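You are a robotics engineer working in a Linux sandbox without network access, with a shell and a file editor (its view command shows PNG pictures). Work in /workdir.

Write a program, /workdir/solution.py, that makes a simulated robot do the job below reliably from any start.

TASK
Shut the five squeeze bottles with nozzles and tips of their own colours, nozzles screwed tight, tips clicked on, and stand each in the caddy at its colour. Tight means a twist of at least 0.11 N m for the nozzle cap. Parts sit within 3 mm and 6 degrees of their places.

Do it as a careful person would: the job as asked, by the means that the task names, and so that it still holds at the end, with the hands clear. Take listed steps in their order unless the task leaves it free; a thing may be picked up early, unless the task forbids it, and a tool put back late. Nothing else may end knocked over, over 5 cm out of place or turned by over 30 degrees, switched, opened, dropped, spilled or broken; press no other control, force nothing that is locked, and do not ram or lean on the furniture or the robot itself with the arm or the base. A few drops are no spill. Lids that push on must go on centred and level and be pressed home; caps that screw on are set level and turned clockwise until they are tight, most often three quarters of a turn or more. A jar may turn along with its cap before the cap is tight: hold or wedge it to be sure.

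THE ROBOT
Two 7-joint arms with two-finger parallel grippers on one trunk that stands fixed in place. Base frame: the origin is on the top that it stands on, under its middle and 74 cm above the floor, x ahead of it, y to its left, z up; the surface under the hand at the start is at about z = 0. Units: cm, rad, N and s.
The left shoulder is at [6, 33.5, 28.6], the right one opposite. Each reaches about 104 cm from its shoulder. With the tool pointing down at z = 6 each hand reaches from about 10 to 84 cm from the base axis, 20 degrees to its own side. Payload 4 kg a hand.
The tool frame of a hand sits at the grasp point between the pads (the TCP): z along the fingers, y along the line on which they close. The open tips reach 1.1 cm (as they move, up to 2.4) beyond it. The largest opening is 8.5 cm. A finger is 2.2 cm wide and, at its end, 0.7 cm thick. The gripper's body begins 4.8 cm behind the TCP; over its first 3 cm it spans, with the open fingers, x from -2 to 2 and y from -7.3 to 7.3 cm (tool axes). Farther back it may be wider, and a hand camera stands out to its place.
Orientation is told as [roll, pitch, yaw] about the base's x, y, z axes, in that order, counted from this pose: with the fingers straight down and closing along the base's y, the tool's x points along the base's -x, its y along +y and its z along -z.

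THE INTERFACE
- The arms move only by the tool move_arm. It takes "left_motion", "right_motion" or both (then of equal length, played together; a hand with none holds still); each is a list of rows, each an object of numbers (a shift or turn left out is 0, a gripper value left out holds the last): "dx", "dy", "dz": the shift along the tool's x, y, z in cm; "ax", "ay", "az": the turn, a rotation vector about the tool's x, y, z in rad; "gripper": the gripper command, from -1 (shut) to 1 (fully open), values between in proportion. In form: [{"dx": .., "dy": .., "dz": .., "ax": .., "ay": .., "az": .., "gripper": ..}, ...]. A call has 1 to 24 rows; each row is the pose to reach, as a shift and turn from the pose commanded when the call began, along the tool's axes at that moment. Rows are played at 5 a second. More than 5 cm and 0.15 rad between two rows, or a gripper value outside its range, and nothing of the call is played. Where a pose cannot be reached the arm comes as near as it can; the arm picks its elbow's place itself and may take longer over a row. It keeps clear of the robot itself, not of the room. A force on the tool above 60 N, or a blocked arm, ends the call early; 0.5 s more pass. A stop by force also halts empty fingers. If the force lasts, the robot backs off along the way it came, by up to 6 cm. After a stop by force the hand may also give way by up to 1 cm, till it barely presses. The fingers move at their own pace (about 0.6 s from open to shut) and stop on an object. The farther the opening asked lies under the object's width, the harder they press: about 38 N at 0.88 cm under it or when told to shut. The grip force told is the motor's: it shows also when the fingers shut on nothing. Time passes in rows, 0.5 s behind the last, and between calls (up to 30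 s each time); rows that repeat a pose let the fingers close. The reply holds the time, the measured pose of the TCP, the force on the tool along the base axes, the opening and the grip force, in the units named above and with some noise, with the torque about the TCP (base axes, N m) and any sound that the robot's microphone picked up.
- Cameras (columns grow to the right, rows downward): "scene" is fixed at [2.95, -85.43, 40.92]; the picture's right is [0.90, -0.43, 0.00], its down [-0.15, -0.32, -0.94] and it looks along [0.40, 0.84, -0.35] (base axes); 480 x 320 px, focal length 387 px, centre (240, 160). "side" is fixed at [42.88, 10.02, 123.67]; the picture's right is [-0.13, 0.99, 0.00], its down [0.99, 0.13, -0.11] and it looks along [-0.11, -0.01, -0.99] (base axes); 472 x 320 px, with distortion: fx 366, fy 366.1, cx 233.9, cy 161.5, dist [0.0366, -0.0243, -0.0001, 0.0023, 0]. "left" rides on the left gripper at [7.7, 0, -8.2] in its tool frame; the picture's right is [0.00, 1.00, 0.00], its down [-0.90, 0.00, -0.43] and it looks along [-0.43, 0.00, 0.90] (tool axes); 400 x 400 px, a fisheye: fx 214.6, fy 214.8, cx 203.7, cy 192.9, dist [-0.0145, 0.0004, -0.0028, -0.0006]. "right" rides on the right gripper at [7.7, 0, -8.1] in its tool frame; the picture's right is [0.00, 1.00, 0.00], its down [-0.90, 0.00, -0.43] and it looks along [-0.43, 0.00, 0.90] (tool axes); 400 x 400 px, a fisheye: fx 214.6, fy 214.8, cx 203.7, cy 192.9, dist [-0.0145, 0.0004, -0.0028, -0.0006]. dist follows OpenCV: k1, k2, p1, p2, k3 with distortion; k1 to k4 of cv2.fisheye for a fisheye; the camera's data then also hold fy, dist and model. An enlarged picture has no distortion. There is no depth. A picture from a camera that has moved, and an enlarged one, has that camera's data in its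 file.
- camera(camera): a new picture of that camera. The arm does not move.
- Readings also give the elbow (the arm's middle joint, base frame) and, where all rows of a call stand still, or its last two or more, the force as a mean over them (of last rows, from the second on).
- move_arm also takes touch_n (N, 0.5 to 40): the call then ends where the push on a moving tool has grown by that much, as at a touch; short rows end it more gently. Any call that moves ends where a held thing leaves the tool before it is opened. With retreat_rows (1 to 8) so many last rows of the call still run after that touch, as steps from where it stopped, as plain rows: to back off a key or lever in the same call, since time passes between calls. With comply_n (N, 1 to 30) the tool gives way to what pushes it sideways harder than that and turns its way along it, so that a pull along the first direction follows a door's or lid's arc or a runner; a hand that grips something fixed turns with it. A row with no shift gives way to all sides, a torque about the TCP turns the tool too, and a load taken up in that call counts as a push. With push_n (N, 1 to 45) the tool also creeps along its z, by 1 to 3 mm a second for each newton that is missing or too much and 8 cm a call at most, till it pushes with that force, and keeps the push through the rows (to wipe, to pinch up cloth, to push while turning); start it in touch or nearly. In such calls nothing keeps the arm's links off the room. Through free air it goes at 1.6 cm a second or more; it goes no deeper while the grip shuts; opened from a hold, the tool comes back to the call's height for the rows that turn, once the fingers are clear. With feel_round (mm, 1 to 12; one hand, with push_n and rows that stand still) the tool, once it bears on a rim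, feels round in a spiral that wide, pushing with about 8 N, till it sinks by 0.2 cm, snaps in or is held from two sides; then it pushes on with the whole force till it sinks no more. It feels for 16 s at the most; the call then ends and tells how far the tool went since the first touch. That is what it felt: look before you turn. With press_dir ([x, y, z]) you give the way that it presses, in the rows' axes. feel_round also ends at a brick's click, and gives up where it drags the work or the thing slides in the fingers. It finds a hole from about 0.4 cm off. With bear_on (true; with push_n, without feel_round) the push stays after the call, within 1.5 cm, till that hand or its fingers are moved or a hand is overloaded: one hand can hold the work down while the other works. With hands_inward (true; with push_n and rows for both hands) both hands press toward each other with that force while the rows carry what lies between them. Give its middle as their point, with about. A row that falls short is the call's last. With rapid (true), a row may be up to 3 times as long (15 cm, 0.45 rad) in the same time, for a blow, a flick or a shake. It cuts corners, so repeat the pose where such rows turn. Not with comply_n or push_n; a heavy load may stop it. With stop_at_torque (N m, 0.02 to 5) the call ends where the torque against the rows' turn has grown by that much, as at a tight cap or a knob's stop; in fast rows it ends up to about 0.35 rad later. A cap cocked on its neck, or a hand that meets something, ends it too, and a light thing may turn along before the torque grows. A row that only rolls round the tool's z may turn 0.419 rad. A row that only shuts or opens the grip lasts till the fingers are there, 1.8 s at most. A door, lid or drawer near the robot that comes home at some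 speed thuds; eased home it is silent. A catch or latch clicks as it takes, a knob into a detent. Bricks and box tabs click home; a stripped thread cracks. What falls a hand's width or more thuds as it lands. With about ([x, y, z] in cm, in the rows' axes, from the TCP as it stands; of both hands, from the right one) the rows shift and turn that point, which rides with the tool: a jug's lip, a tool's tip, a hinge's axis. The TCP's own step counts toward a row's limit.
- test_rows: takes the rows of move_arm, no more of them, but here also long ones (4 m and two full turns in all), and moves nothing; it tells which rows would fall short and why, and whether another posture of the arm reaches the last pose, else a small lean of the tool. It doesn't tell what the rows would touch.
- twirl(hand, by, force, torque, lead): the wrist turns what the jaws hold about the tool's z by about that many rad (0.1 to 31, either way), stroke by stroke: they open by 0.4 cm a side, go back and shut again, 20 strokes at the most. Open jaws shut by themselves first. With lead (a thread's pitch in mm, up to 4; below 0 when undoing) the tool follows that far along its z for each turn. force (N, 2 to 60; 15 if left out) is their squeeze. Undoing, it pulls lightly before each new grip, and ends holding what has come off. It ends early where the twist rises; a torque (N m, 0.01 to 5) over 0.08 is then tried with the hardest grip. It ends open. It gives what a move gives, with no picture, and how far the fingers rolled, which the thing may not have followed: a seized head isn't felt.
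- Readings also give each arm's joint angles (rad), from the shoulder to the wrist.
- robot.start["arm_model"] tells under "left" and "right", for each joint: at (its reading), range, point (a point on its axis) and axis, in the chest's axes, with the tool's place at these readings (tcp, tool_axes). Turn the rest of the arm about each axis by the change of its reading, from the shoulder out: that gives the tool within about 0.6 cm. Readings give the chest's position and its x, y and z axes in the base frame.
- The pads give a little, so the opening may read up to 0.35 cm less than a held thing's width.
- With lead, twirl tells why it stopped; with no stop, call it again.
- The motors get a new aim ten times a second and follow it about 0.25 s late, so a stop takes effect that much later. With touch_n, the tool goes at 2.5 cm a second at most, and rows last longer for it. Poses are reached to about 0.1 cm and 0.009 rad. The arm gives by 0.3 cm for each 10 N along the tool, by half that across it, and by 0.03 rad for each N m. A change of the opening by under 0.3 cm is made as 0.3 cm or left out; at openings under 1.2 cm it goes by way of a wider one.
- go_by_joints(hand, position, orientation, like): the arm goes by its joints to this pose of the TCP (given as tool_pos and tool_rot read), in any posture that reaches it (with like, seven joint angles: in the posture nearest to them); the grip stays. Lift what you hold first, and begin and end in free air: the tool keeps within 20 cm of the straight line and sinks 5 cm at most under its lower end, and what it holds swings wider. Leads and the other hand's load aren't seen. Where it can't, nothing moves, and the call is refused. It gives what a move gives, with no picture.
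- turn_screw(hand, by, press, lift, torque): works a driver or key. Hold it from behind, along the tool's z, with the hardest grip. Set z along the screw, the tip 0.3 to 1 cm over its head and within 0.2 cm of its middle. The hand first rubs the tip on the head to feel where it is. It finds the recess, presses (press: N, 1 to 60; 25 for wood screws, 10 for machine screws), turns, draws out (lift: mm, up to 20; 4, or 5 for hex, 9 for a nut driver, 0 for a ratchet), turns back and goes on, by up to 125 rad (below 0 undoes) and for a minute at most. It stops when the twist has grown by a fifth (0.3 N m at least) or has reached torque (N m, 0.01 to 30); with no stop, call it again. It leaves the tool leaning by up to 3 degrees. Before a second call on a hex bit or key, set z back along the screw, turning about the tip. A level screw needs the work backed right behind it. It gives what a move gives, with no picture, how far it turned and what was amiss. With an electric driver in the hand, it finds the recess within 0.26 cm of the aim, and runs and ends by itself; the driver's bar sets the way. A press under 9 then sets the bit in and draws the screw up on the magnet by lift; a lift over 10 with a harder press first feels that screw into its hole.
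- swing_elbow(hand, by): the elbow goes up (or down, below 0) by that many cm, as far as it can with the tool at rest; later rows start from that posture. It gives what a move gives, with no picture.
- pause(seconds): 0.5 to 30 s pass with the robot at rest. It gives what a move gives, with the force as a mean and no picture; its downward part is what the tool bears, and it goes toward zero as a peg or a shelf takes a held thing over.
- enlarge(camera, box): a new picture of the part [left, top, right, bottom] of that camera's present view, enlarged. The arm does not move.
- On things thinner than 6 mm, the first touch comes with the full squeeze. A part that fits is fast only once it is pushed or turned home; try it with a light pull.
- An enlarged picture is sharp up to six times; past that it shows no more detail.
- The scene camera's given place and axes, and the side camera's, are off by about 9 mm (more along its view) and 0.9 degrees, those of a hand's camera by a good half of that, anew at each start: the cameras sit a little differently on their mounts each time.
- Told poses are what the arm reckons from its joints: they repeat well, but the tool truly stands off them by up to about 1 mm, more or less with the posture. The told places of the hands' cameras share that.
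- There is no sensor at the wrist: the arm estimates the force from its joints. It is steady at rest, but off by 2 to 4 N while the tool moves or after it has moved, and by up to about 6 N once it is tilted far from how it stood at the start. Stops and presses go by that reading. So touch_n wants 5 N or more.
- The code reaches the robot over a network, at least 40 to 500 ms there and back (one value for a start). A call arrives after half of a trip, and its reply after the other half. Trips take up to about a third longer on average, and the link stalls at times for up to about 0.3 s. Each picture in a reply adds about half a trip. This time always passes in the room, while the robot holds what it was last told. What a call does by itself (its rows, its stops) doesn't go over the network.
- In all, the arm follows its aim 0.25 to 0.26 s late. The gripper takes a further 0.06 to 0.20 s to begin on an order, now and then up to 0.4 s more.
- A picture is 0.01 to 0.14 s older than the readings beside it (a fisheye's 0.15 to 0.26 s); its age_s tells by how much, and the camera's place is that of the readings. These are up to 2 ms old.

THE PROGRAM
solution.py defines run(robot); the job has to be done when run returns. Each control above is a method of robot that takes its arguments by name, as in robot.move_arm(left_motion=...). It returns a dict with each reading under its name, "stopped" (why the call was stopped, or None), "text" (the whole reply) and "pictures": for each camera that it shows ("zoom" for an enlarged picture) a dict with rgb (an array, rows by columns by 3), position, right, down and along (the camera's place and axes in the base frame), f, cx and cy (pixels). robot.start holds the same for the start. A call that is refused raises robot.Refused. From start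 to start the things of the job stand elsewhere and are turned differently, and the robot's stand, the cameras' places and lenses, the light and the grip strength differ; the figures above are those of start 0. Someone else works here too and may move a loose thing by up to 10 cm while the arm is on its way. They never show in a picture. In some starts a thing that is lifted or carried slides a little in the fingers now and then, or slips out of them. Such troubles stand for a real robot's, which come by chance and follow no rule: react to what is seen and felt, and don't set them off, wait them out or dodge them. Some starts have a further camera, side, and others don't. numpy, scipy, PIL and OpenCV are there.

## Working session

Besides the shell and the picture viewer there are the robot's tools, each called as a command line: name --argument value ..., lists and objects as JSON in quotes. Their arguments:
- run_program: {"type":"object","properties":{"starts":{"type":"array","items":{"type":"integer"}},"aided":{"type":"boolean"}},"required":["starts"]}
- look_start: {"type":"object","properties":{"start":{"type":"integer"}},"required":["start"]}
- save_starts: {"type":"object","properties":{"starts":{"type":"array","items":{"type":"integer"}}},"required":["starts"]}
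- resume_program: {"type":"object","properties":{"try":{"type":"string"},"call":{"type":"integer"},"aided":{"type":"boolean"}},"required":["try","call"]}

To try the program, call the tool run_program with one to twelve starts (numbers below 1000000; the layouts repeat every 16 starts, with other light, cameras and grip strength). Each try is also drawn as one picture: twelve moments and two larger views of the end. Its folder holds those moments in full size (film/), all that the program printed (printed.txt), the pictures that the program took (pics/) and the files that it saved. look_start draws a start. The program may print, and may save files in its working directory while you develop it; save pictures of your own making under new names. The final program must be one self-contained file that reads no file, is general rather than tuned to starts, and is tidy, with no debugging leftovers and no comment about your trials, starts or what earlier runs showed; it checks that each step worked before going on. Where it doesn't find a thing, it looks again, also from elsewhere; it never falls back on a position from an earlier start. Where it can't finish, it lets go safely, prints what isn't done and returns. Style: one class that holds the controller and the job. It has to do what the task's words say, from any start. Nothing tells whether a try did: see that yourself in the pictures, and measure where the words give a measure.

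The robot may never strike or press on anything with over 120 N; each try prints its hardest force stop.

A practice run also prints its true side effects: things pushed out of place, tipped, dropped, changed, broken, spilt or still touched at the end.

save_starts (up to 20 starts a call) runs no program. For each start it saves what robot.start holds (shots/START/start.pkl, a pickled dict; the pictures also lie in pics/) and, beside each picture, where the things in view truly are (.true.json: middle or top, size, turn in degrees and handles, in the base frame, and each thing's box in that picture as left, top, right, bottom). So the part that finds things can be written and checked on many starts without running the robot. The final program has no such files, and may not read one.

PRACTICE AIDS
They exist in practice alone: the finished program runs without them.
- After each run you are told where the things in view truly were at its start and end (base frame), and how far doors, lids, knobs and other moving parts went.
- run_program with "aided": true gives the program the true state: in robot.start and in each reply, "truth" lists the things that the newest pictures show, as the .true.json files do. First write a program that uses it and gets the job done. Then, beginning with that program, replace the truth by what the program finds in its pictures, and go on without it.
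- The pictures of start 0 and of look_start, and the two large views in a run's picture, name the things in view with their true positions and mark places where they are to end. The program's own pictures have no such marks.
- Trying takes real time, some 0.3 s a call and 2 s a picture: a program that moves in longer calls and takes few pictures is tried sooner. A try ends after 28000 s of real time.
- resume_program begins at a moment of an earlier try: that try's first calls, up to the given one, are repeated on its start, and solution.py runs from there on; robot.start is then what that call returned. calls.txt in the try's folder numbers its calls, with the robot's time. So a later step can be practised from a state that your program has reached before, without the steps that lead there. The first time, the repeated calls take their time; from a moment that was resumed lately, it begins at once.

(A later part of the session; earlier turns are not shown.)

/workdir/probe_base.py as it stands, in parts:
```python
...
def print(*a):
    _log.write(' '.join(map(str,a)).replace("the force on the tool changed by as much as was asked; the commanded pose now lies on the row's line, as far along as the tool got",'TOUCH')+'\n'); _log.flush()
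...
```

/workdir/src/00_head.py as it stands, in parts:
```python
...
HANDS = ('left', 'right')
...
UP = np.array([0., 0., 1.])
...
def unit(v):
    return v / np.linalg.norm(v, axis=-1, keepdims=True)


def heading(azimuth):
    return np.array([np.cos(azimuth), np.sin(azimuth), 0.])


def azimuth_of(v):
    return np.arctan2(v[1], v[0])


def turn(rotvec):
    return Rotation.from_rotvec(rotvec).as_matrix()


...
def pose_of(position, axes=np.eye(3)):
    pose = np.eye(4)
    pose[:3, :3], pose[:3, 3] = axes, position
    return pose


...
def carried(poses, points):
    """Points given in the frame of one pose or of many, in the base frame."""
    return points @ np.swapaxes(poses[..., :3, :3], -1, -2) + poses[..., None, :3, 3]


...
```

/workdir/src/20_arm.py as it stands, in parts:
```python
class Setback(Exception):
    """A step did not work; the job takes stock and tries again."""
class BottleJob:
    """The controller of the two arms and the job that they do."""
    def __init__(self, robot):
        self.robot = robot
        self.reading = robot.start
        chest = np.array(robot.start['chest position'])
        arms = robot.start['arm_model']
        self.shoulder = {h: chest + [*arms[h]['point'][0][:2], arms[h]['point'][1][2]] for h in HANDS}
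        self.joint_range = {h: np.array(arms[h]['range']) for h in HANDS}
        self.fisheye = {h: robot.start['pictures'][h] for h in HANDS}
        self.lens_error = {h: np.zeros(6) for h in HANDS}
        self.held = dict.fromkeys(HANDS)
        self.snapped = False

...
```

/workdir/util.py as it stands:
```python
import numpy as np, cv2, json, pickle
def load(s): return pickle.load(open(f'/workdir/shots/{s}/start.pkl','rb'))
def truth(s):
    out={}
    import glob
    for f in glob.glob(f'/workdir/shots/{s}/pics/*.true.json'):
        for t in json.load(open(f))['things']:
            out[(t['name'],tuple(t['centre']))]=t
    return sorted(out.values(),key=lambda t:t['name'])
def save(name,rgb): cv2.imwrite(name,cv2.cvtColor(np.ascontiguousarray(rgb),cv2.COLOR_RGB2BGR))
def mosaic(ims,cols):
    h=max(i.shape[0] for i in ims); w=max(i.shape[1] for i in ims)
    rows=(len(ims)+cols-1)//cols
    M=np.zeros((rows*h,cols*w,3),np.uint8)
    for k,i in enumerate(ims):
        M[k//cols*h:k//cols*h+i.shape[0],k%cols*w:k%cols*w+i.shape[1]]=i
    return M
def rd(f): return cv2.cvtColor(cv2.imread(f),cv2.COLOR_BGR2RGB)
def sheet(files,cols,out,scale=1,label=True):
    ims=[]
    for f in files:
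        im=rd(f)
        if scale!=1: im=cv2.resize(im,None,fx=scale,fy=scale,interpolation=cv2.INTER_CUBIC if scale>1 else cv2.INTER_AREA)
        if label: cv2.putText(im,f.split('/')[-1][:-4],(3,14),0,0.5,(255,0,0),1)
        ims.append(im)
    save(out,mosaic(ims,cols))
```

View /workdir/v/a.png

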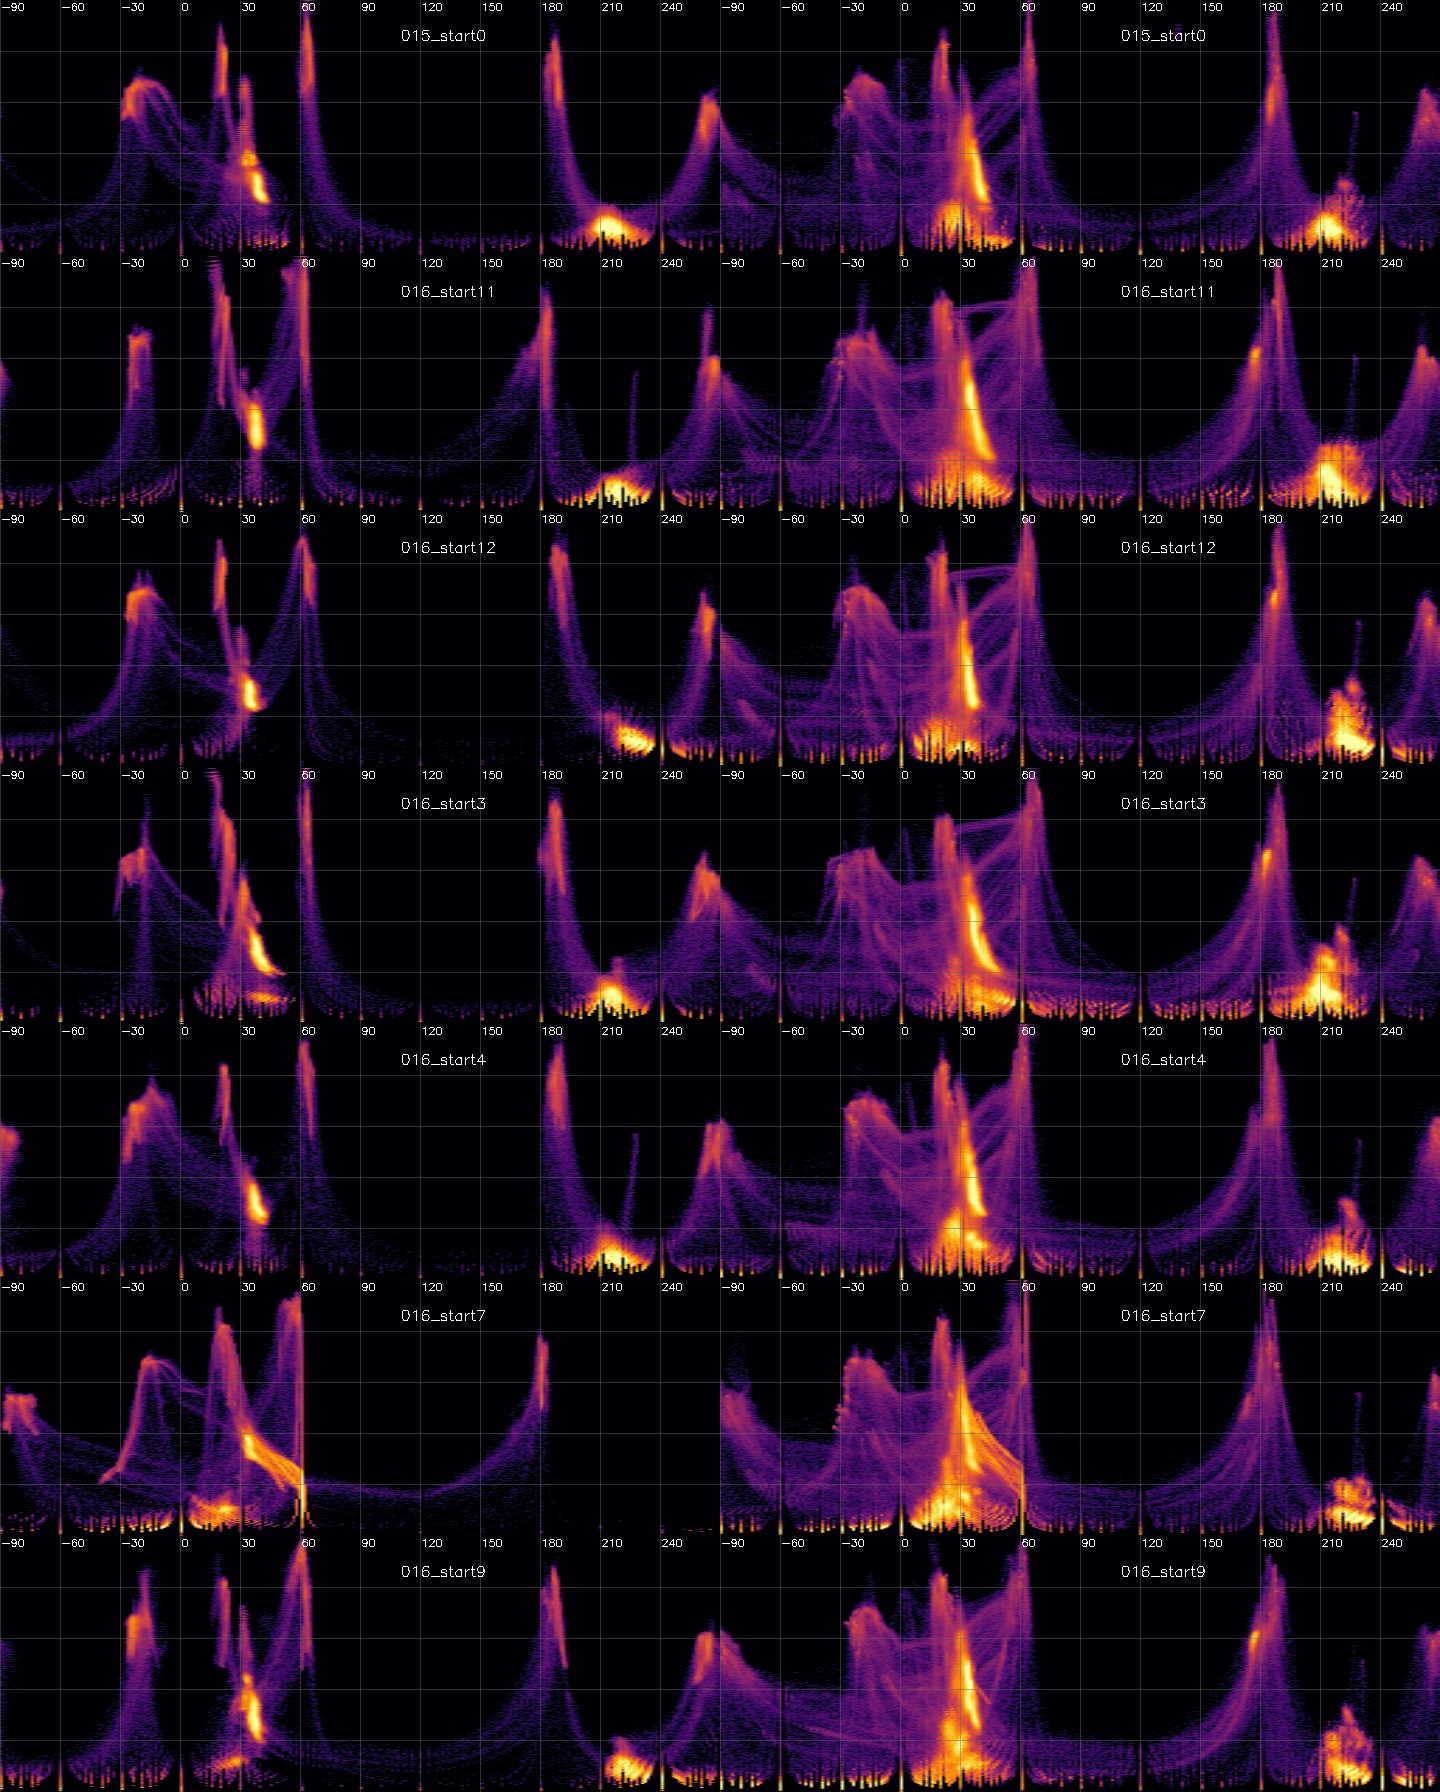

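```bash
cd /workdir && cat > src/10_geom.py <<'E'
# Paint colours: lowest hue, highest hue and least saturation; then the same where the picture is burnt out
COLOURS = {'pink': ((-45, 2, .36), (-55, 0, .22)), 'yellow': ((47, 80, .45), (50, 80, .34)),
           'orange': ((7, 26.5, .45), (7, 30, .40)), 'teal': ((160, 200, .36), (160, 200, .22)),
           'purple': ((248, 300, .30), (255, 300, .25))}
WOOD = ((24, 50, .20), (28, 64, .10))

# Convex pieces of each kind of thing, as circles (height, radius) about its axis
SHAPES = {'bottle': [[(0, 1.9), (.15, 2.05), (8.65, 2.05), (9.1, 1.8), (9.5, 1.15)]],
          'nozzle': [[(0, 1.36), (.08, 1.4), (1.5, 1.4), (1.62, 1.27)], [(1.6, .68), (2.72, .53)],
                     [(2.7, .29), (3.8, .29), (4, .17)]],
          'tip': [[(0, .58), (.07, .65), (1.68, .65), (1.83, .58), (1.9, .44)]]}
NECK = [(9.4, .95), (11, .95)]
LENGTH = {'bottle': 11., 'nozzle': 4., 'tip': 1.9}
RADIUS = {'bottle': 2.05, 'nozzle': 1.4, 'tip': .65}
NOZZLE_LOOSE, NOZZLE_TIGHT, TIP_SEAT = 10.25, 9.7, 12.45      # heights over the bottle's foot
CADDY_SIZE = np.array([29.2, 8., 4.2])
CADDY_FLOOR, HOLE_PITCH, LABEL_TO_HOLE, HOLE_TO_MIDDLE = 1., 5.5, 3.72, 1.1
BOARD_HEIGHT = .9


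def colour_mask(view, limits):
    if not hasattr(view, 'hsv'):
        view.hsv = cv2.cvtColor(cv2.GaussianBlur(view.rgb.astype(np.float32) / 255, (0, 0), .7), cv2.COLOR_RGB2HSV)
    hue, saturation, value = np.moveaxis(view.hsv, -1, 0)
    plain, burnt = [((hue - low) % 360 < high - low) & (saturation > least) for low, high, least in limits]
    return (np.where(value > .97, burnt, plain) & (value > .1)).astype(np.uint8)


def paint_mask(view, colour):
    return cv2.morphologyEx(colour_mask(view, COLOURS[colour]), cv2.MORPH_OPEN, np.ones((3, 3), np.uint8))


def meet(origin_a, ray_a, origin_b, ray_b):
    """Where two rays come nearest, and by how much they miss each other."""
    normal = np.cross(ray_a, ray_b)
    size = np.maximum(np.linalg.norm(normal, axis=-1, keepdims=True), 1e-6)
    gap = origin_b - origin_a
    far = np.sum(np.cross(gap, ray_b) * normal, -1, keepdims=True) / size ** 2
    miss = np.sum(gap * normal, -1, keepdims=True) / size
    return origin_a + far * ray_a + miss * normal / size / 2, miss[..., 0]


def ray_distance(origins, rays, base, axis, pieces):
    """By how much each ray passes the outline of a solid of revolution; below zero inside it."""
    cosine = rays @ axis
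    sine = np.sqrt(np.maximum(1 - cosine ** 2, 1e-9))
    offset = origins - base
    offset = offset - np.sum(offset * rays, -1, keepdims=True) * rays
    along = offset @ axis / sine
    across = np.sqrt(np.maximum(np.sum(offset ** 2, -1) - along ** 2, 0))
    angle = np.radians(np.r_[-90, -87:-80:4, -76:-10:7, -8, -4, 0, 4, 8, 13:80:7, 83, 87, 90])
    rise, run = np.sin(angle), np.cos(angle)
    place = across[:, None] * run + along[:, None] * rise
    stretch = np.sqrt(run ** 2 + cosine[:, None] ** 2 * rise ** 2)
    climb = sine[:, None] * rise
    return np.min([(place - np.max([h * climb + r * stretch for h, r in piece], 0)).max(1) for piece in pieces], 0)


E
cat > src/30_see.py <<'E'
    def camera(self, view):
        error = self.lens_error[view.hand]
        return view.told @ pose_of(error[:3], turn(error[3:]))

    def rays(self, view, pixels):
        camera = self.camera(view)
        rays = unit(np.c_[(pixels - view.centre + .5) / view.f, np.ones(len(pixels))]) @ camera[:3, :3].T
        return np.broadcast_to(camera[:3, 3], rays.shape), rays

    def project(self, view, points):
        camera = self.camera(view)
        seen = (points - camera[:3, 3]) @ camera[:3, :3]
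        return view.centre - .5 + view.f * seen[..., :2] / np.maximum(seen[..., 2:], 1e-3)

    def match_features(self, views):
        """Pairs of views with the pixels at which both show the same spots of the table top."""
        sift = cv2.SIFT_create(1500, contrastThreshold=.015, enable_precise_upscale=True)
        found = [sift.detectAndCompute(cv2.cvtColor(view.rgb, cv2.COLOR_RGB2GRAY), None) for view in views]
        pairs = []
        for (a, (spots_a, marks_a)), (b, (spots_b, marks_b)) in itertools.combinations(zip(views, found), 2):
            if min(len(spots_a), len(spots_b)) < 10:
                continue
            best = [m for m, n in cv2.BFMatcher().knnMatch(marks_a, marks_b, k=2) if m.distance < .75 * n.distance]
            at_a = np.array([spots_a[m.queryIdx].pt for m in best]).reshape(-1, 2)
            at_b = np.array([spots_b[m.trainIdx].pt for m in best]).reshape(-1, 2)
            points, miss = meet(*self.rays(a, at_a), *self.rays(b, at_b))
            good = (np.abs(miss) < 2.5) & (np.abs(points - [33, 0, 12]) < [45, 90, 16]).all(1)
            if good.sum() >= 5:
                pairs.append((a, at_a[good], b, at_b[good]))
        return pairs

    def calibrate(self, views):
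        """Finds how both cameras sit on their mounts, and gives the spots in space that this rests on."""
        pairs = self.match_features(views)

        def spots():
            return [np.concatenate(part) for part in zip(*[
                meet(*self.rays(a, at_a), *self.rays(b, at_b)) for a, at_a, b, at_b in pairs])]

        weights = np.concatenate([np.full(len(pair[1]), min(1., np.sqrt(40 / len(pair[1])))) for pair in pairs])

        def residuals(errors, scale):
            self.lens_error = dict(zip(HANDS, errors.reshape(2, 6)))
            miss = spots()[1] / scale
            return np.r_[weights * np.sign(miss) * np.sqrt(np.log1p(miss ** 2)), errors / np.tile(np.repeat([.5, .009], 3), 2)]

        errors = np.concatenate([self.lens_error[hand] for hand in HANDS])
        for scale in (.8, .25, .08):
            errors = least_squares(residuals, errors, args=(scale,), x_scale=np.tile(np.repeat([1, .02], 3), 2)).x
        self.lens_error = dict(zip(HANDS, errors.reshape(2, 6)))
        points, miss = spots()
        return points[np.abs(miss) < .15]

E
cat > dev.py <<'E'
import glob,pickle,time,sys
from util import save,mosaic
exec(''.join(open(f).read() for f in sorted(glob.glob('/workdir/src/[0-8]*.py'))))
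np.set_printoptions(precision=2,suppress=True,linewidth=220)
class Fake:
    Refused=KeyError
def data(f):
    D=pickle.load(open(f,'rb')); r=Fake(); r.start=D['start']; j=BottleJob(r)
    return j,[Record(**v) for v in D['wide']],[(t,[Record(**v) for v in vs]) for t,vs in D['close']],D['truth']
FILES=sorted(glob.glob('/workdir/runs/01[56]_*/data.pkl'))
E
cat > t4.py <<'E'
from dev import *
def check(j,close):
    E=[]
    for t,vs in close:
        if t['name']!='tip cap': continue
        c=np.array(t['centre'])
        for v in vs:
            best=None
            for col in COLOURS:
                n,l,st,ce=cv2.connectedComponentsWithStats(paint_mask(v,col))
                for k in range(1,n):
                    if st[k,4]>1500:
                        o,d=j.rays(v,ce[k:k+1]); e=o[0]+d[0]*((c-o[0])@d[0])-c
                        if best is None or np.linalg.norm(e)<np.linalg.norm(best): best=e
            if best is not None: E.append(best)
    E=np.array(E); return np.median(E,0),np.sqrt((E**2).sum(1).mean()).round(2)
for f in FILES:
    j,W,C,T=data(f); t=time.time(); b=check(j,C)
    P=j.calibrate(W)
    print(f[14:26],len(P),round(time.time()-t,1),*[np.r_[e[:3],np.degrees(e[3:])] for e in j.lens_error.values()],'before',b[1],'after',*check(j,C))
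    pickle.dump((j.lens_error,P),open(f.replace('data','cal'),'wb'))
E
python3 t4.py
```

```text
015_start0/d 194 1.3 [-0.21 -0.48 -1.17  0.1  -0.06 -0.26] [-0.15  0.08  1.    0.43  0.46  0.22] before 0.18 after [-0.04 -0.06 -0.  ] 0.1
016_start11/ 608 2.7 [ 0.18 -0.23  0.27 -0.01  0.33 -0.37] [-0.09  0.25 -0.59  0.32 -0.12  0.44] before 0.16 after [ 0.04 -0.03  0.01] 0.11
016_start12/ 656 2.5 [ 0.42 -0.33  0.54 -0.85 -0.41  0.45] [-0.17 -0.35  0.34  0.49  0.51 -0.25] before 0.62 after [ 0.01 -0.02  0.  ] 0.05
016_start3/d 586 2.6 [ 0.33  0.57  0.59 -0.14  0.32  0.12] [ 0.62  0.69 -0.43  0.19 -0.01 -0.18] before 0.82 after [ 0.05 -0.01  0.02] 0.09
016_start4/d 670 2.8 [-0.35 -0.07 -0.4  -0.37  0.17  0.16] [ 0.47 -0.24  0.21  0.25 -0.26 -0.05] before 0.52 after [-0.05 -0.04 -0.01] 0.08
016_start7/d 730 2.5 [-0.43 -0.22 -0.35 -0.31  0.05 -0.46] [-0.15 -0.24  0.9   0.33  0.34 -0.55] before 0.43 after [ 0.02 -0.02  0.01] 0.08
016_start9/d 648 2.5 [-0.31  0.07 -0.5  -0.1   0.55 -0.45] [ 0.27 -0.32 -1.01  0.05  0.17 -0.02] before 0.5 after [ 0.02 -0.    0.  ] 0.08
```

```bash
cd /workdir && cat > t5.py <<'E'
from dev import *
ims=[]
for f in FILES:
    j,W,C,T=data(f); j.lens_error,P=pickle.load(open(f.replace('data','cal'),'rb'))
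    im=np.full((330,280,3),255,'u1')
    for x in range(0,90,10): im[:,x*3+10]=200
    for z in (0,10,20,30): im[100-z*3,:]=200
    for y in (-50,0,50): im[int(220-y*1.4),:]=200
    for p in P:
        cv2.circle(im,(int(p[0]*3+10),int(100-p[2]*3)),1,(255,0,0)); cv2.circle(im,(int(p[0]*3+10),int(220-p[1]*1.4)),1,(0,0,255) if p[2]>1.5 else (0,200,0))
    ims.append(im)
save('v/a.png',mosaic(ims,7))
# ortho of the far side at sill height
j,W,C,T=data(FILES[5]); j.lens_error,P=pickle.load(open(FILES[5].replace('data','cal'),'rb'))
def tri(a,pa,b,pb): return meet(*j.rays(a,np.array([pa],float)),*j.rays(b,np.array([pb],float)))
# sill edge profile: intersect the planes through the edge lines seen by the hand and scene cameras
for s in (0,4,7,12):
    st=pickle.load(open(f'shots/{s}/start.pkl','rb'))
    save(f'v/s{s}.png',cv2.resize(st['pictures']['scene']['rgb'],None,fx=2,fy=2,interpolation=cv2.INTER_CUBIC))
    p=st['pictures']['scene']; im=cv2.resize(p['rgb'],None,fx=2,fy=2,interpolation=cv2.INTER_CUBIC)
    def pr(X):
        d=np.array(X,float)-p['position']; c=np.array([d@p['right'],d@p['down'],d@p['along']]); return (int(2*(p['cx']+p['f']*c[0]/c[2])),int(2*(p['cy']+p['f']*c[1]/c[2])))
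    for x,z,c in ((70,0,(255,0,0)),(75,0,(255,0,0)),(65,12,(0,255,0)),(70,12,(0,255,0)),(75,12,(0,255,0)),(80,12,(0,255,0))): cv2.line(im,pr([x,-40,z]),pr([x,30,z]),c,1)
    ims.append(im)
save('v/b.png',mosaic(ims[7:],2))
E
python3 t5.py
```

```text
(no output)
```

View /workdir/v/a.png

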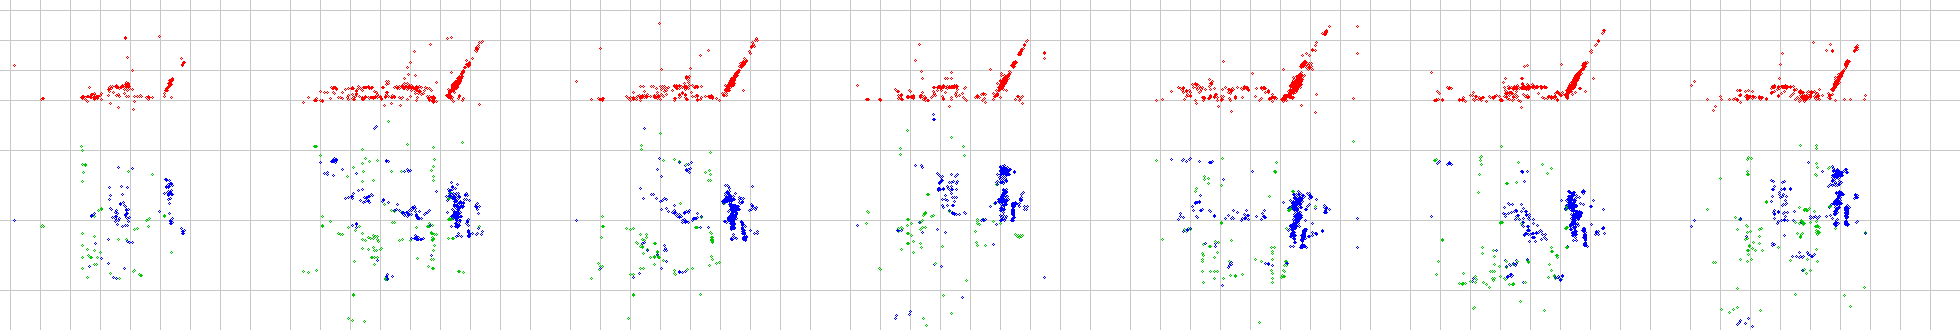

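View /workdir/v/b.png

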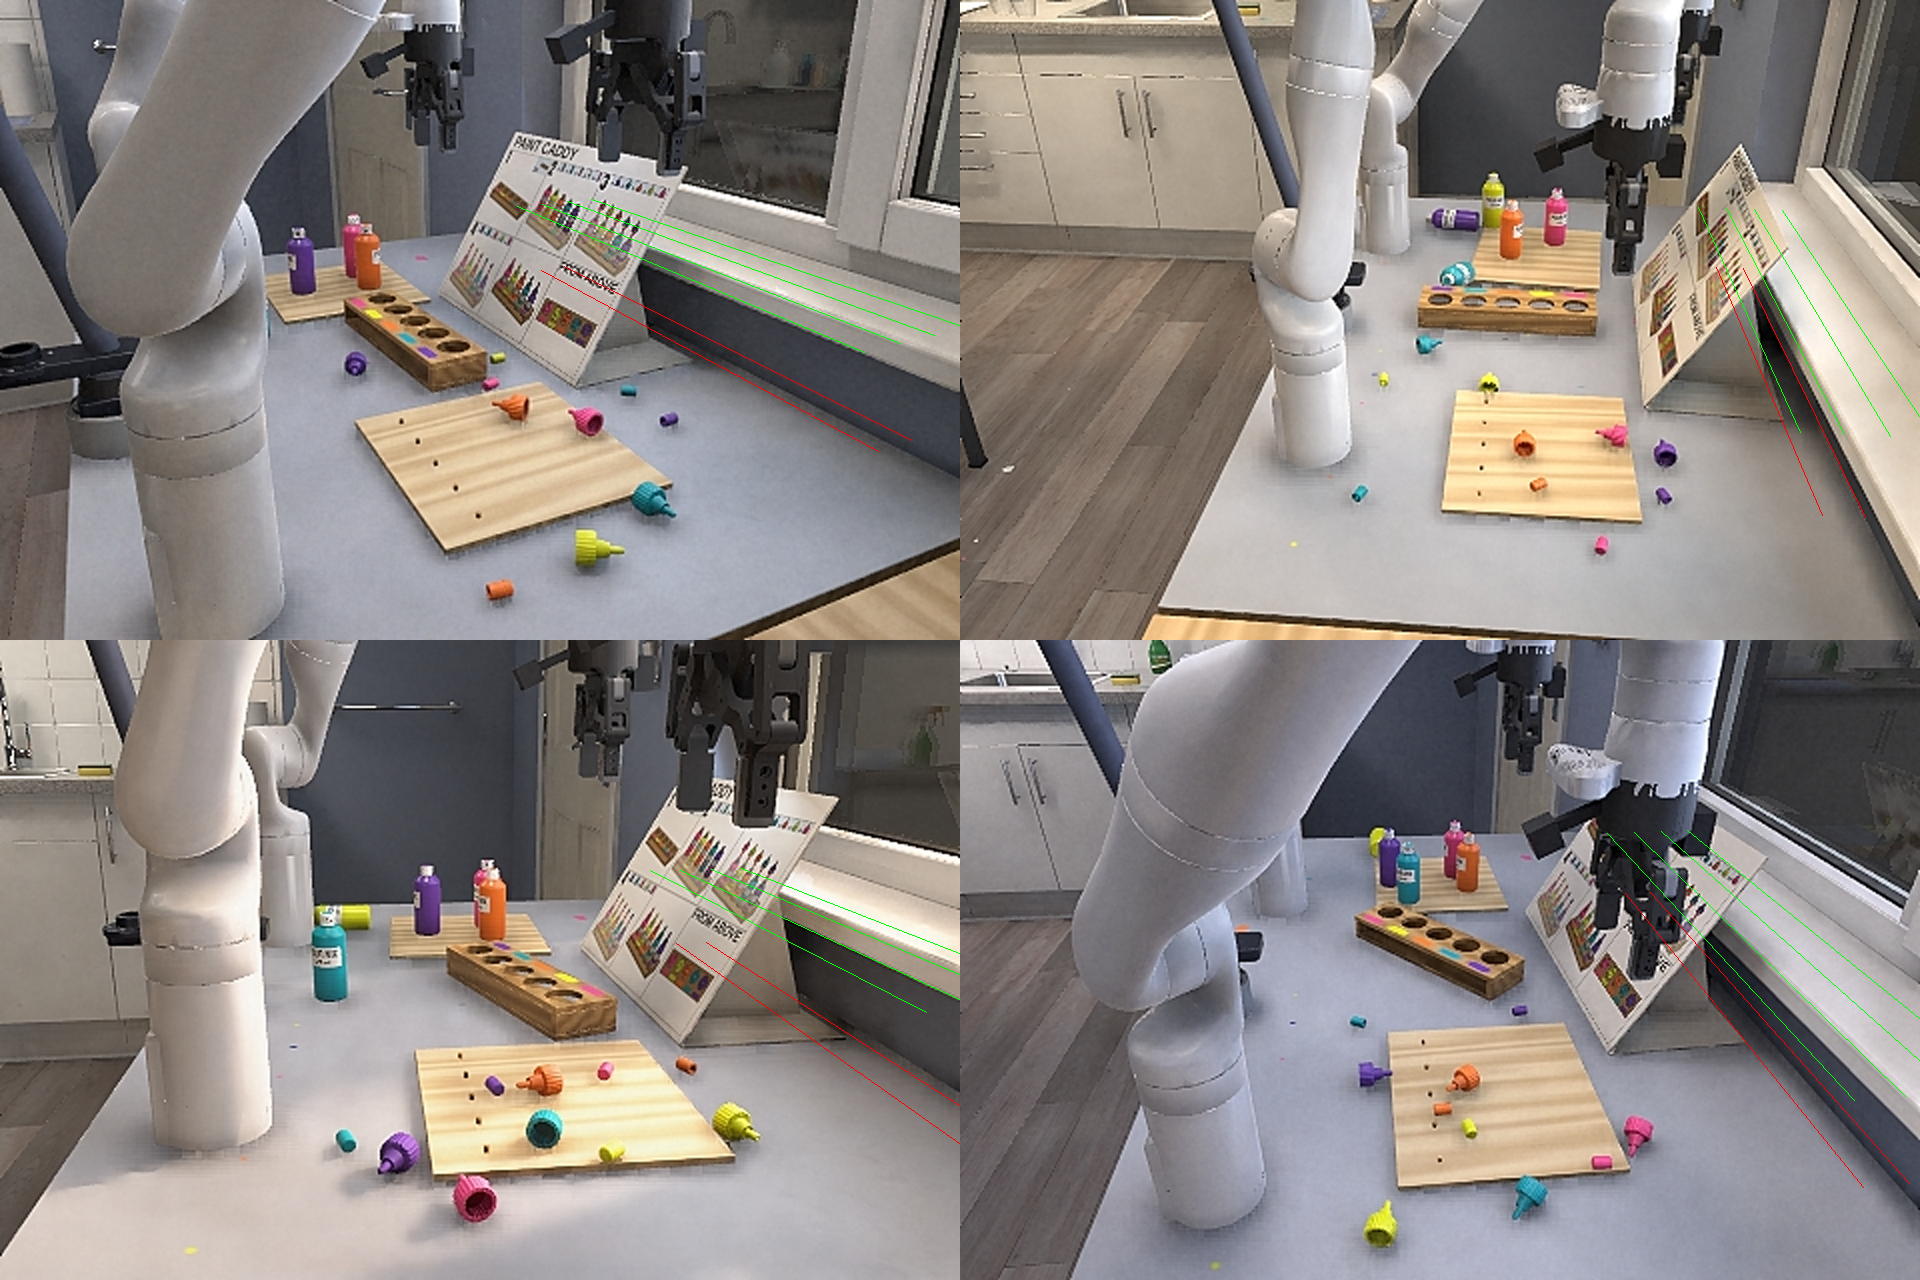

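```bash
cd /workdir && cat >> src/10_geom.py <<'E'
def frame_about(axis):
    """Axes whose z is the given direction and whose y is level."""
    y = unit(np.cross(UP, axis)) if abs(axis[2]) < .9999 else np.array([0., 1., 0.])
    x = unit(np.cross(y, axis))
    return np.column_stack([x, np.cross(axis, x), axis])


def thing_of(kind, colour, base, axis, mounted=()):
    """A bottle, nozzle or tip; mounted lists the (kind, height) of what sits on a bottle."""
    return Record(kind=kind, colour=colour, base=np.array(base, float), axis=np.array(axis, float), mounted=list(mounted))


def moved(thing, pose):
    return thing_of(thing.kind, thing.colour, carried(pose, thing.base[None])[0], pose[:3, :3] @ thing.axis, thing.mounted)


def middle(thing):
    return thing.base + thing.axis * {'bottle': 4.6, 'nozzle': 1.25, 'tip': .95}[thing.kind]


def painted_pieces(thing):
    return [[(h + height, r) for h, r in piece] for kind, height in [(thing.kind, 0)] + thing.mounted for piece in SHAPES[kind]]


def surface(thing, spacing):
    """Points that cover the thing's skin."""
    rings = []
    for piece in painted_pieces(thing) + [NECK] * (thing.kind == 'bottle'):
        corners = np.array([(piece[0][0], 0), *piece, (piece[-1][0], 0)])
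        for a, b in zip(corners, corners[1:]):
            for height, radius in np.linspace(a, b, 1 + int(np.linalg.norm(b - a) / spacing), endpoint=False):
                angles = np.linspace(0, 2 * np.pi, 4 + int(6.3 * radius / spacing), endpoint=False)
                rings.append(np.c_[radius * np.cos(angles), radius * np.sin(angles), np.full(len(angles), height)])
    return carried(pose_of(thing.base, frame_about(thing.axis)), np.concatenate(rings))


# The height map of the table top
CELL, MAP_CORNER, MAP_SHAPE = .2, np.array([-30., -105.]), (600, 1050)


def cells(points):
    index = np.clip(np.rint((points[..., :2] - MAP_CORNER) / CELL).astype(int), 0, np.array(MAP_SHAPE) - 1)
    return index[..., 0], index[..., 1]


def map_points():
    return MAP_CORNER + CELL * np.stack(np.indices(MAP_SHAPE), -1)


E
cat >> src/30_see.py <<'E'
    # ------------------------------------------------------------------ outlines

    def blobs(self, view, colour):
        """The patches of one paint colour: their line of sight, solid angle and border pixels."""
        cache = vars(view).setdefault('blobs', {})
        if colour not in cache:
            cache[colour] = []
            for contour in cv2.findContours(paint_mask(view, colour), cv2.RETR_EXTERNAL, cv2.CHAIN_APPROX_NONE)[0]:
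                moments = cv2.moments(contour)
                if moments['m00'] >= 20:
                    pixel = np.array([moments['m10'], moments['m01']]) / moments['m00']
                    border = contour[:, 0].astype(float)
                    inside = ((border > 1) & (border < len(view.rgb) - 2)).all(1)
                    slant = 1 + np.sum((pixel - view.centre) ** 2) / view.f ** 2
                    cache[colour].append(Record(view=view, pixel=pixel, border=border[inside],
                                                angle=(moments['m00'] + len(border) / 2) / view.f ** 2 / slant ** 1.5))
        return cache[colour]

    def outline(self, views, colour, point, reach, count=110):
        """The rays along the borders of that colour which pass within reach of the point."""
        found = []
        for view in views:
            pixels = np.concatenate([np.zeros((0, 2))] + [blob.border for blob in self.blobs(view, colour)])
            origins, rays = self.rays(view, pixels)
            near = np.flatnonzero(np.linalg.norm(np.cross(point - origins, rays), axis=1) < reach)
            if len(near) >= 12:
                near = near[np.linspace(0, len(near) - 1, min(count, len(near))).astype(int)]
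                pixel = np.linalg.norm(point - origins[0]) / view.f
                found.append(np.c_[origins[near], rays[near], np.full((len(near), 2), [pixel, view.hand == 'left'])])
        if not found:
            raise Setback(f'nothing {colour} is in view')
        found = np.concatenate(found)
        return Record(origins=found[:, :3], rays=found[:, 3:6], pixel=found[:, 6], from_left=found[:, 7:])

    @staticmethod
    def misfit(things, outline, shift=0.):
        """How far each ray lies off the things' common outline, in units of what is to be expected."""
        origins = outline.origins + outline.from_left * shift
        distance = np.min([ray_distance(origins, outline.rays, t.base, t.axis, painted_pieces(t)) for t in things], 0)
        return (distance + outline.pixel / 2) / (.03 + .8 * outline.pixel)

    def fit(self, things, outline, leeway=(3., 1.), camera_leeway=0., scales=(8., 2.5, 1.)):
        """Shifts and tilts the things into the outline; gives them and the share of it that they explain.

        leeway tells how far (cm, rad) they are expected to lie off; camera_leeway, how far the cameras disagree.
        """
        frames = [frame_about(thing.axis)[:, :2] for thing in things]
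        spread = np.r_[np.tile(np.repeat(leeway, (3, 2)), len(things)), [camera_leeway] * 3 * bool(camera_leeway)]

        def placed(x):
            out = []
            for thing, frame, change in zip(things, frames, x[:5 * len(things)].reshape(-1, 5)):
                axis = unit(thing.axis + frame @ change[3:])
                base = middle(thing) + change[:3] - axis * np.linalg.norm(middle(thing) - thing.base)
                out.append(thing_of(thing.kind, thing.colour, base, axis, thing.mounted))
            return out, x[-3:] if camera_leeway else 0.

        def residuals(x, scale):
            trial, shift = placed(x)
            error = self.misfit(trial, outline, shift)
            return np.r_[np.sign(error) * np.sqrt(np.log1p((error / scale) ** 2)), x / spread / scale]

        x = np.zeros(len(spread))
        for scale in scales:
            x = least_squares(residuals, x, args=(scale,), diff_step=1e-4, x_scale=np.minimum(spread, .3),
                              ftol=1e-3, max_nfev=25).x
        fitted, shift = placed(x)
        return fitted, float(np.mean(np.exp(-self.misfit(fitted, outline, shift) ** 2 / 2)))

    def locate(self, like, point, views, count=110):
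        """Fits a thing near the point without knowing how it lies."""
        outline = self.outline(views, like.colour, point, {'bottle': 10., 'nozzle': 3.6, 'tip': 1.9}[like.kind], count)
        reach = np.linalg.norm(middle(like) - like.base)
        axes = [UP, -UP] + [heading(a) for a in np.arange(12) * np.pi / 6]
        starts = [thing_of(like.kind, like.colour, point - reach * axis + along * axis, axis, like.mounted)
                  for axis in axes for along in ((-2, 0, 2) if like.kind == 'bottle' else (0,))]
        starts.sort(key=lambda start: np.log1p((self.misfit([start], outline) / 4) ** 2).mean())
        rough = [self.fit([start], outline, scales=(4.,)) for start in starts[:6 if like.kind == 'bottle' else 3]]
        best = max(rough, key=lambda result: result[1])[0][0]
        other_way = thing_of(best.kind, best.colour, 2 * middle(best) - best.base, -best.axis, best.mounted)
        (thing,), share = max((self.fit([start], outline, scales=(3., 1.)) for start in (best, other_way)),
                              key=lambda result: result[1])
        return thing, share

    def spots(self, views, colour):
        """Places where patches of one colour from several views meet: (point, area, views), largest first."""
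        blobs = [blob for view in views for blob in self.blobs(view, colour)]
        if len(blobs) < 2:
            return []
        origins, rays = (np.concatenate(part) for part in zip(*[self.rays(b.view, b.pixel[None]) for b in blobs]))
        angles = np.array([blob.angle for blob in blobs])
        number = np.array([[view is blob.view for view in views].index(True) for blob in blobs])
        a, b = np.triu_indices(len(blobs), 1)
        points, miss = meet(origins[a], rays[a], origins[b], rays[b])
        keep = ((np.linalg.norm(origins[a] - origins[b], axis=1) > 6) & (np.abs(miss) < 2.5)
                & (np.abs(points - [33, 0, 5]) < [42, 85, 6]).all(1))
        points, a, b = points[keep], a[keep], b[keep]
        offsets = points[:, None] - origins
        areas = angles * np.sum(offsets ** 2, -1)
        area = np.sqrt(areas[np.arange(len(a)), a] * areas[np.arange(len(a)), b])[:, None]
        off = np.linalg.norm(np.cross(offsets, rays), axis=-1) / (.2 + .035 * area)
        weights = np.exp(-off ** 2 - np.log(areas / area) ** 2) * (area > .7) * (area < 70)
        found = []
        while len(points) and weights.sum(1).max() > 1.:
            best = np.argmax(weights.sum(1))
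            members = weights[best] > .1
            if len(set(number[members])) > 1:
                across = weights[best, :, None, None] * (np.eye(3) - rays[:, :, None] * rays[:, None])
                point = np.linalg.solve(across.sum(0) + 1e-6 * np.eye(3), np.einsum('nij,nj->i', across, origins))
                found.append((point, np.median(areas[best, members]), [views[n] for n in set(number[members])]))
            weights[:, members] = 0
        return sorted(found, key=lambda spot: -spot[1])

    # ------------------------------------------------------------------ the table top

    def from_above(self, view, image, height, corner=MAP_CORNER, cell=CELL, shape=MAP_SHAPE):
        """An image of the view, laid out on a level plane like the height map."""
        camera = self.camera(view)
        plane = np.column_stack([[0, cell, 0], [cell, 0, 0], [*corner, height] - camera[:3, 3]])
        lens = np.array([[view.f, 0, view.centre[0] - .5], [0, view.f, view.centre[1] - .5], [0, 0, 1]])
        warp = lens @ camera[:3, :3].T @ plane
        ahead = np.add.outer(warp[2, 1] * np.arange(shape[0]), warp[2, 0] * np.arange(shape[1])) + warp[2, 2] > 1
        return cv2.warpPerspective(image, warp, shape[::-1], flags=cv2.INTER_LINEAR | cv2.WARP_INVERSE_MAP) * ahead

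    def brightness(self, view, points):
        """The picture's brightness at these points; not a number where it does not show them."""
        pixels = self.project(view, points).astype(np.float32).reshape(1, -1, 2)
        grey = cv2.cvtColor(view.rgb, cv2.COLOR_RGB2GRAY).astype(np.float32) + 4
        return cv2.remap(grey, pixels, None, cv2.INTER_LINEAR, borderValue=np.nan).reshape(points.shape[:-1])

    def find_leaflet(self, points):
        """The heights of the leaflet, a leaning sheet among the spots, and of the sill and window behind it."""
        width, depth, height = LEAFLET_SIZE
        points = points[points[:, 2] > 1.5]
        trios = points[np.random.default_rng(0).integers(len(points), size=(3000, 3))]
        normals = np.cross(trios[:, 1] - trios[:, 0], trios[:, 2] - trios[:, 0])
        normals *= np.sign(normals[:, 2:]) / (np.linalg.norm(normals, axis=1, keepdims=True) + 1e-9)
        near = np.abs(points @ normals.T - np.sum(normals * trios[:, 0], 1)) < .3
        on_sheet = points[near[:, np.argmax(near.sum(0) * (np.abs(normals[:, 2] - .5) < .2))]]
        if len(on_sheet) < 25:
            raise Setback('the leaflet was not found')
        centre = np.median(on_sheet, 0)
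        on_sheet = on_sheet[cKDTree(on_sheet).query(on_sheet, 4)[0][:, -1] < 4]
        normal = np.linalg.svd(on_sheet - on_sheet.mean(0), full_matrices=False)[2][2]
        normal *= np.sign(normal[2])
        back = -unit(normal[:2])
        side = np.array([-back[1], back[0]])
        slope = np.hypot(*normal[:2]) / normal[2]
        front = on_sheet.mean(0)[:2] @ back - on_sheet[:, 2].mean() / slope
        low, high = np.sort(on_sheet[:, :2] @ side)[[1, -2]]
        margin = max(1., width - 1.2 - (high - low))
        behind, along = map_points() @ back - front, map_points() @ side
        sheet = (behind > -.3) & (behind < depth) & (along > low - margin) & (along < high + margin)
        heights = np.where(sheet, np.clip(behind * slope + .8, 0, height), 0)
        sill = map_points()[..., 0] - (centre[0] - centre[2] / slope + depth + 1.5)
        return np.maximum(heights, np.where(sill > 11, 150, np.where(sill > 0, 18, 0)))

    def find_caddy(self, views, spots):
        """The caddy's pose from its row of labels, and the place in that row of each colour."""
        labels = [(colour, point) for colour in COLOURS for point, area, _ in spots[colour]
                  if abs(point[2] - CADDY_SIZE[2]) < .45 and 3 < area < 8]
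        points = np.array([point[:2] for _, point in labels])
        rows = []
        for a, b in itertools.permutations(points, 2):
            along = unit(b - a)
            for first in range(-2, 2):
                slots = np.rint((points - a) @ along / HOLE_PITCH) + first
                members = (np.linalg.norm(a + np.outer(slots - first, along * HOLE_PITCH) - points, axis=1) < .45) & (np.abs(slots) <= 2)
                if len(set(slots[members])) >= 3:
                    step, origin = np.polyfit(slots[members], points[members], 1)
                    axes = turn(UP * azimuth_of(step))
                    pose = pose_of([*origin, 0] + axes[:, 1] * (LABEL_TO_HOLE - HOLE_TO_MIDDLE), axes)
                    rims = sum(self.rim_contrast(views, self.hole(pose, slot)) for slot in range(-2, 3))
                    rows.append((rims + .1 * members.sum(), pose, {labels[k][0]: slots[k] for k in np.flatnonzero(members)}))
        if not rows:
            raise Setback('the caddy was not found')
        _, pose, slots = max(rows, key=lambda row: row[0])
        missing = [colour for colour in COLOURS if colour not in slots]

        def seen(colour, slot):
            label = self.hole(pose, slot) - LABEL_TO_HOLE * pose[:3, 1] + np.outer(np.linspace(-1.5, 1.5, 7), pose[:3, 0])
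            return sum(self.coverage(view, colour, label) for view in views)

        orders = itertools.permutations([slot for slot in range(-2, 3) if slot not in slots.values()], len(missing))
        slots.update(zip(missing, max(orders, key=lambda order: sum(map(seen, missing, order)))))
        return Record(pose=pose, slots=slots)

    @staticmethod
    def hole(pose, slot):
        return carried(pose, np.array([[slot * HOLE_PITCH, HOLE_TO_MIDDLE, CADDY_SIZE[2]]]))[0]

    def rim_contrast(self, views, centres, width=.3):
        """How well a hole's rim, light outside and dark inside, shows round each centre."""
        ring = np.array([heading(a) for a in np.linspace(0, 2 * np.pi, 36, endpoint=False)])
        steps = [np.log(self.brightness(view, centres[..., None, :] + (HOLE_RADIUS + width) * ring)
                        / self.brightness(view, centres[..., None, :] + (HOLE_RADIUS - width) * ring)) for view in views]
        return np.nan_to_num(np.clip(steps, -.1, .5)).mean((0, -1))

    def coverage(self, view, colour, points):
        """The share of the points at which the view shows that colour."""
        pixels = np.rint(self.project(view, points)).astype(int)
        inside = ((pixels >= 0) & (pixels < len(view.rgb))).all(1)
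        return paint_mask(view, colour)[pixels[inside, 1], pixels[inside, 0]].sum() / len(points)

    def find_boards(self, views):
        """The heights of the wooden boards and of the pegs that stand on them."""
        box = carried(self.caddy.pose, np.array(list(itertools.product((-.51, .51), (-.53, .53), (0, 1)))) * CADDY_SIZE)
        wood, known, dark = np.zeros((3,) + MAP_SHAPE, np.float32)
        for view in views:
            plain = np.ones(view.rgb.shape[:2], np.uint8)
            cv2.fillConvexPoly(plain, cv2.convexHull(np.clip(self.project(view, box), -1e4, 1e4).astype(np.int32)), 0)
            plain &= 1 - cv2.dilate(np.max([paint_mask(view, colour) for colour in COLOURS], 0), np.ones((3, 3), np.uint8))
            value = view.hsv[..., 2]
            around = cv2.medianBlur((255 * value).astype(np.uint8), 15) / 255
            plain &= around > .3
            wood += self.from_above(view, np.float32(colour_mask(view, WOOD) & plain), BOARD_HEIGHT)
            known += self.from_above(view, np.float32(plain), BOARD_HEIGHT)
            dark += self.from_above(view, np.float32(plain * np.clip(1 - value / (around + .01), 0, .4)), BOARD_HEIGHT + .25)
        mask = cv2.morphologyEx(np.uint8(wood > .5 * known + .1), cv2.MORPH_OPEN, np.ones((9, 9), np.uint8))
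        boards = np.zeros(MAP_SHAPE, np.uint8)
        for contour in cv2.findContours(mask, cv2.RETR_EXTERNAL, cv2.CHAIN_APPROX_SIMPLE)[0]:
            rectangle = cv2.minAreaRect(contour)
            if 12 < min(rectangle[1]) * CELL and max(rectangle[1]) * CELL < 36:
                cv2.fillConvexPoly(boards, np.rint(cv2.boxPoints(rectangle)).astype(np.int32), 1)
        dark = dark / (known + .5) * cv2.erode(boards, np.ones((7, 7), np.uint8))
        ring = np.zeros((11, 11), np.uint8)
        cv2.circle(ring, (5, 5), 4, 1)
        pegs = np.uint8((dark == cv2.dilate(dark, np.ones((5, 5), np.uint8))) & (dark > .08) & (cv2.dilate(dark, ring) < .5 * dark))
        return boards * BOARD_HEIGHT + cv2.dilate(pegs, np.ones((3, 3), np.uint8)) * PEG_HEIGHT

E
python3 - <<'E'
s=open('/workdir/src/10_geom.py').read()
s=s.replace("CADDY_FLOOR, HOLE_PITCH, LABEL_TO_HOLE, HOLE_TO_MIDDLE = 1., 5.5, 3.72, 1.1\nBOARD_HEIGHT = .9","CADDY_FLOOR, HOLE_RADIUS, HOLE_PITCH, LABEL_TO_HOLE, HOLE_TO_MIDDLE = 1., 2.17, 5.5, 3.72, 1.1\nLEAFLET_SIZE = (42., 19.3, 27.)\nBOARD_HEIGHT, PEG_HEIGHT = .9, 1.1")
open('/workdir/src/10_geom.py','w').write(s)
E
cat > t6.py <<'E'
from dev import *
ims=[]
for f in FILES[1:]:
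    j,W,C,T=data(f); j.lens_error,P=pickle.load(open(f.replace('data','cal'),'rb')); t=time.time()
    S={c:j.spots(W,c) for c in COLOURS}; t1=time.time()
    L=j.find_leaflet(P); j.caddy=j.find_caddy(W,S); t2=time.time(); B=j.find_boards(W)
    c=[t for t in T if t['name']=='bottle caddy'][0]
    print(f[14:26],[round(x,1) for x in (t1-t,t2-t1,time.time()-t2)],j.caddy.pose[:2,3],c['centre'],round(np.degrees(azimuth_of(j.caddy.pose[:3,0])),1),c['yaw'],[int(j.caddy.slots[c]) for c in COLOURS])
    O=np.array([np.stack([j.from_above(v,v.rgb[...,k].astype('f4'),.9) for k in range(3)],-1) for v in W]); O[O.max(-1)<70]=np.nan
    with warnings.catch_warnings():
        warnings.simplefilter('ignore'); O=np.nan_to_num(np.nanmedian(O,0)).astype('u1')
    H=np.maximum(L,B)
    for lv,col in ((.5,(255,0,0)),(1.5,(0,0,255))):
        cv2.drawContours(O,cv2.findContours(np.uint8(H>lv),cv2.RETR_LIST,cv2.CHAIN_APPROX_NONE)[0],-1,col,1)
    for c in COLOURS:
        for p,a,vs in S[c]:
            i,k=cells(p); cv2.circle(O,(int(k),int(i)),int(np.sqrt(a/np.pi)/CELL)+2,(0,0,0),1)
    ims.append(O[130:540,100:950])
save('v/a.png',mosaic(ims,2))
E
python3 t6.py
```

```text
016_start11/ [0.9, 2.2, 1.3] [32.77 11.25] [32.8, 11.4, 2.1] -30.9 -31.0 [-2, -1, 0, 1, 2]
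016_start12/ [0.8, 2.2, 1.2] [32.02 11.19] [32.2, 11.5, 2.1] -48.4 -48.0 [-2, -1, 0, 1, 2]
016_start3/d [0.7, 1.6, 1.2] [33.38 18.63] [33.4, 18.7, 2.1] -87.4 -87.0 [-2, -1, 0, 1, 2]
016_start4/d [0.7, 2.1, 1.2] [30.75  3.97] [30.7, 3.8, 2.1] 178.7 179.0 [-2, -1, 0, 1, 2]
016_start7/d [0.8, 2.1, 1.4] [38.48 -1.77] [38.3, -1.8, 2.1] 108.6 109.0 [-2, -1, 0, 1, 2]
016_start9/d [0.8, 2.1, 1.3] [30.61 13.86] [30.8, 14.0, 2.1] -90.0 -90.0 [-2, -1, 0, 1, 2]
```

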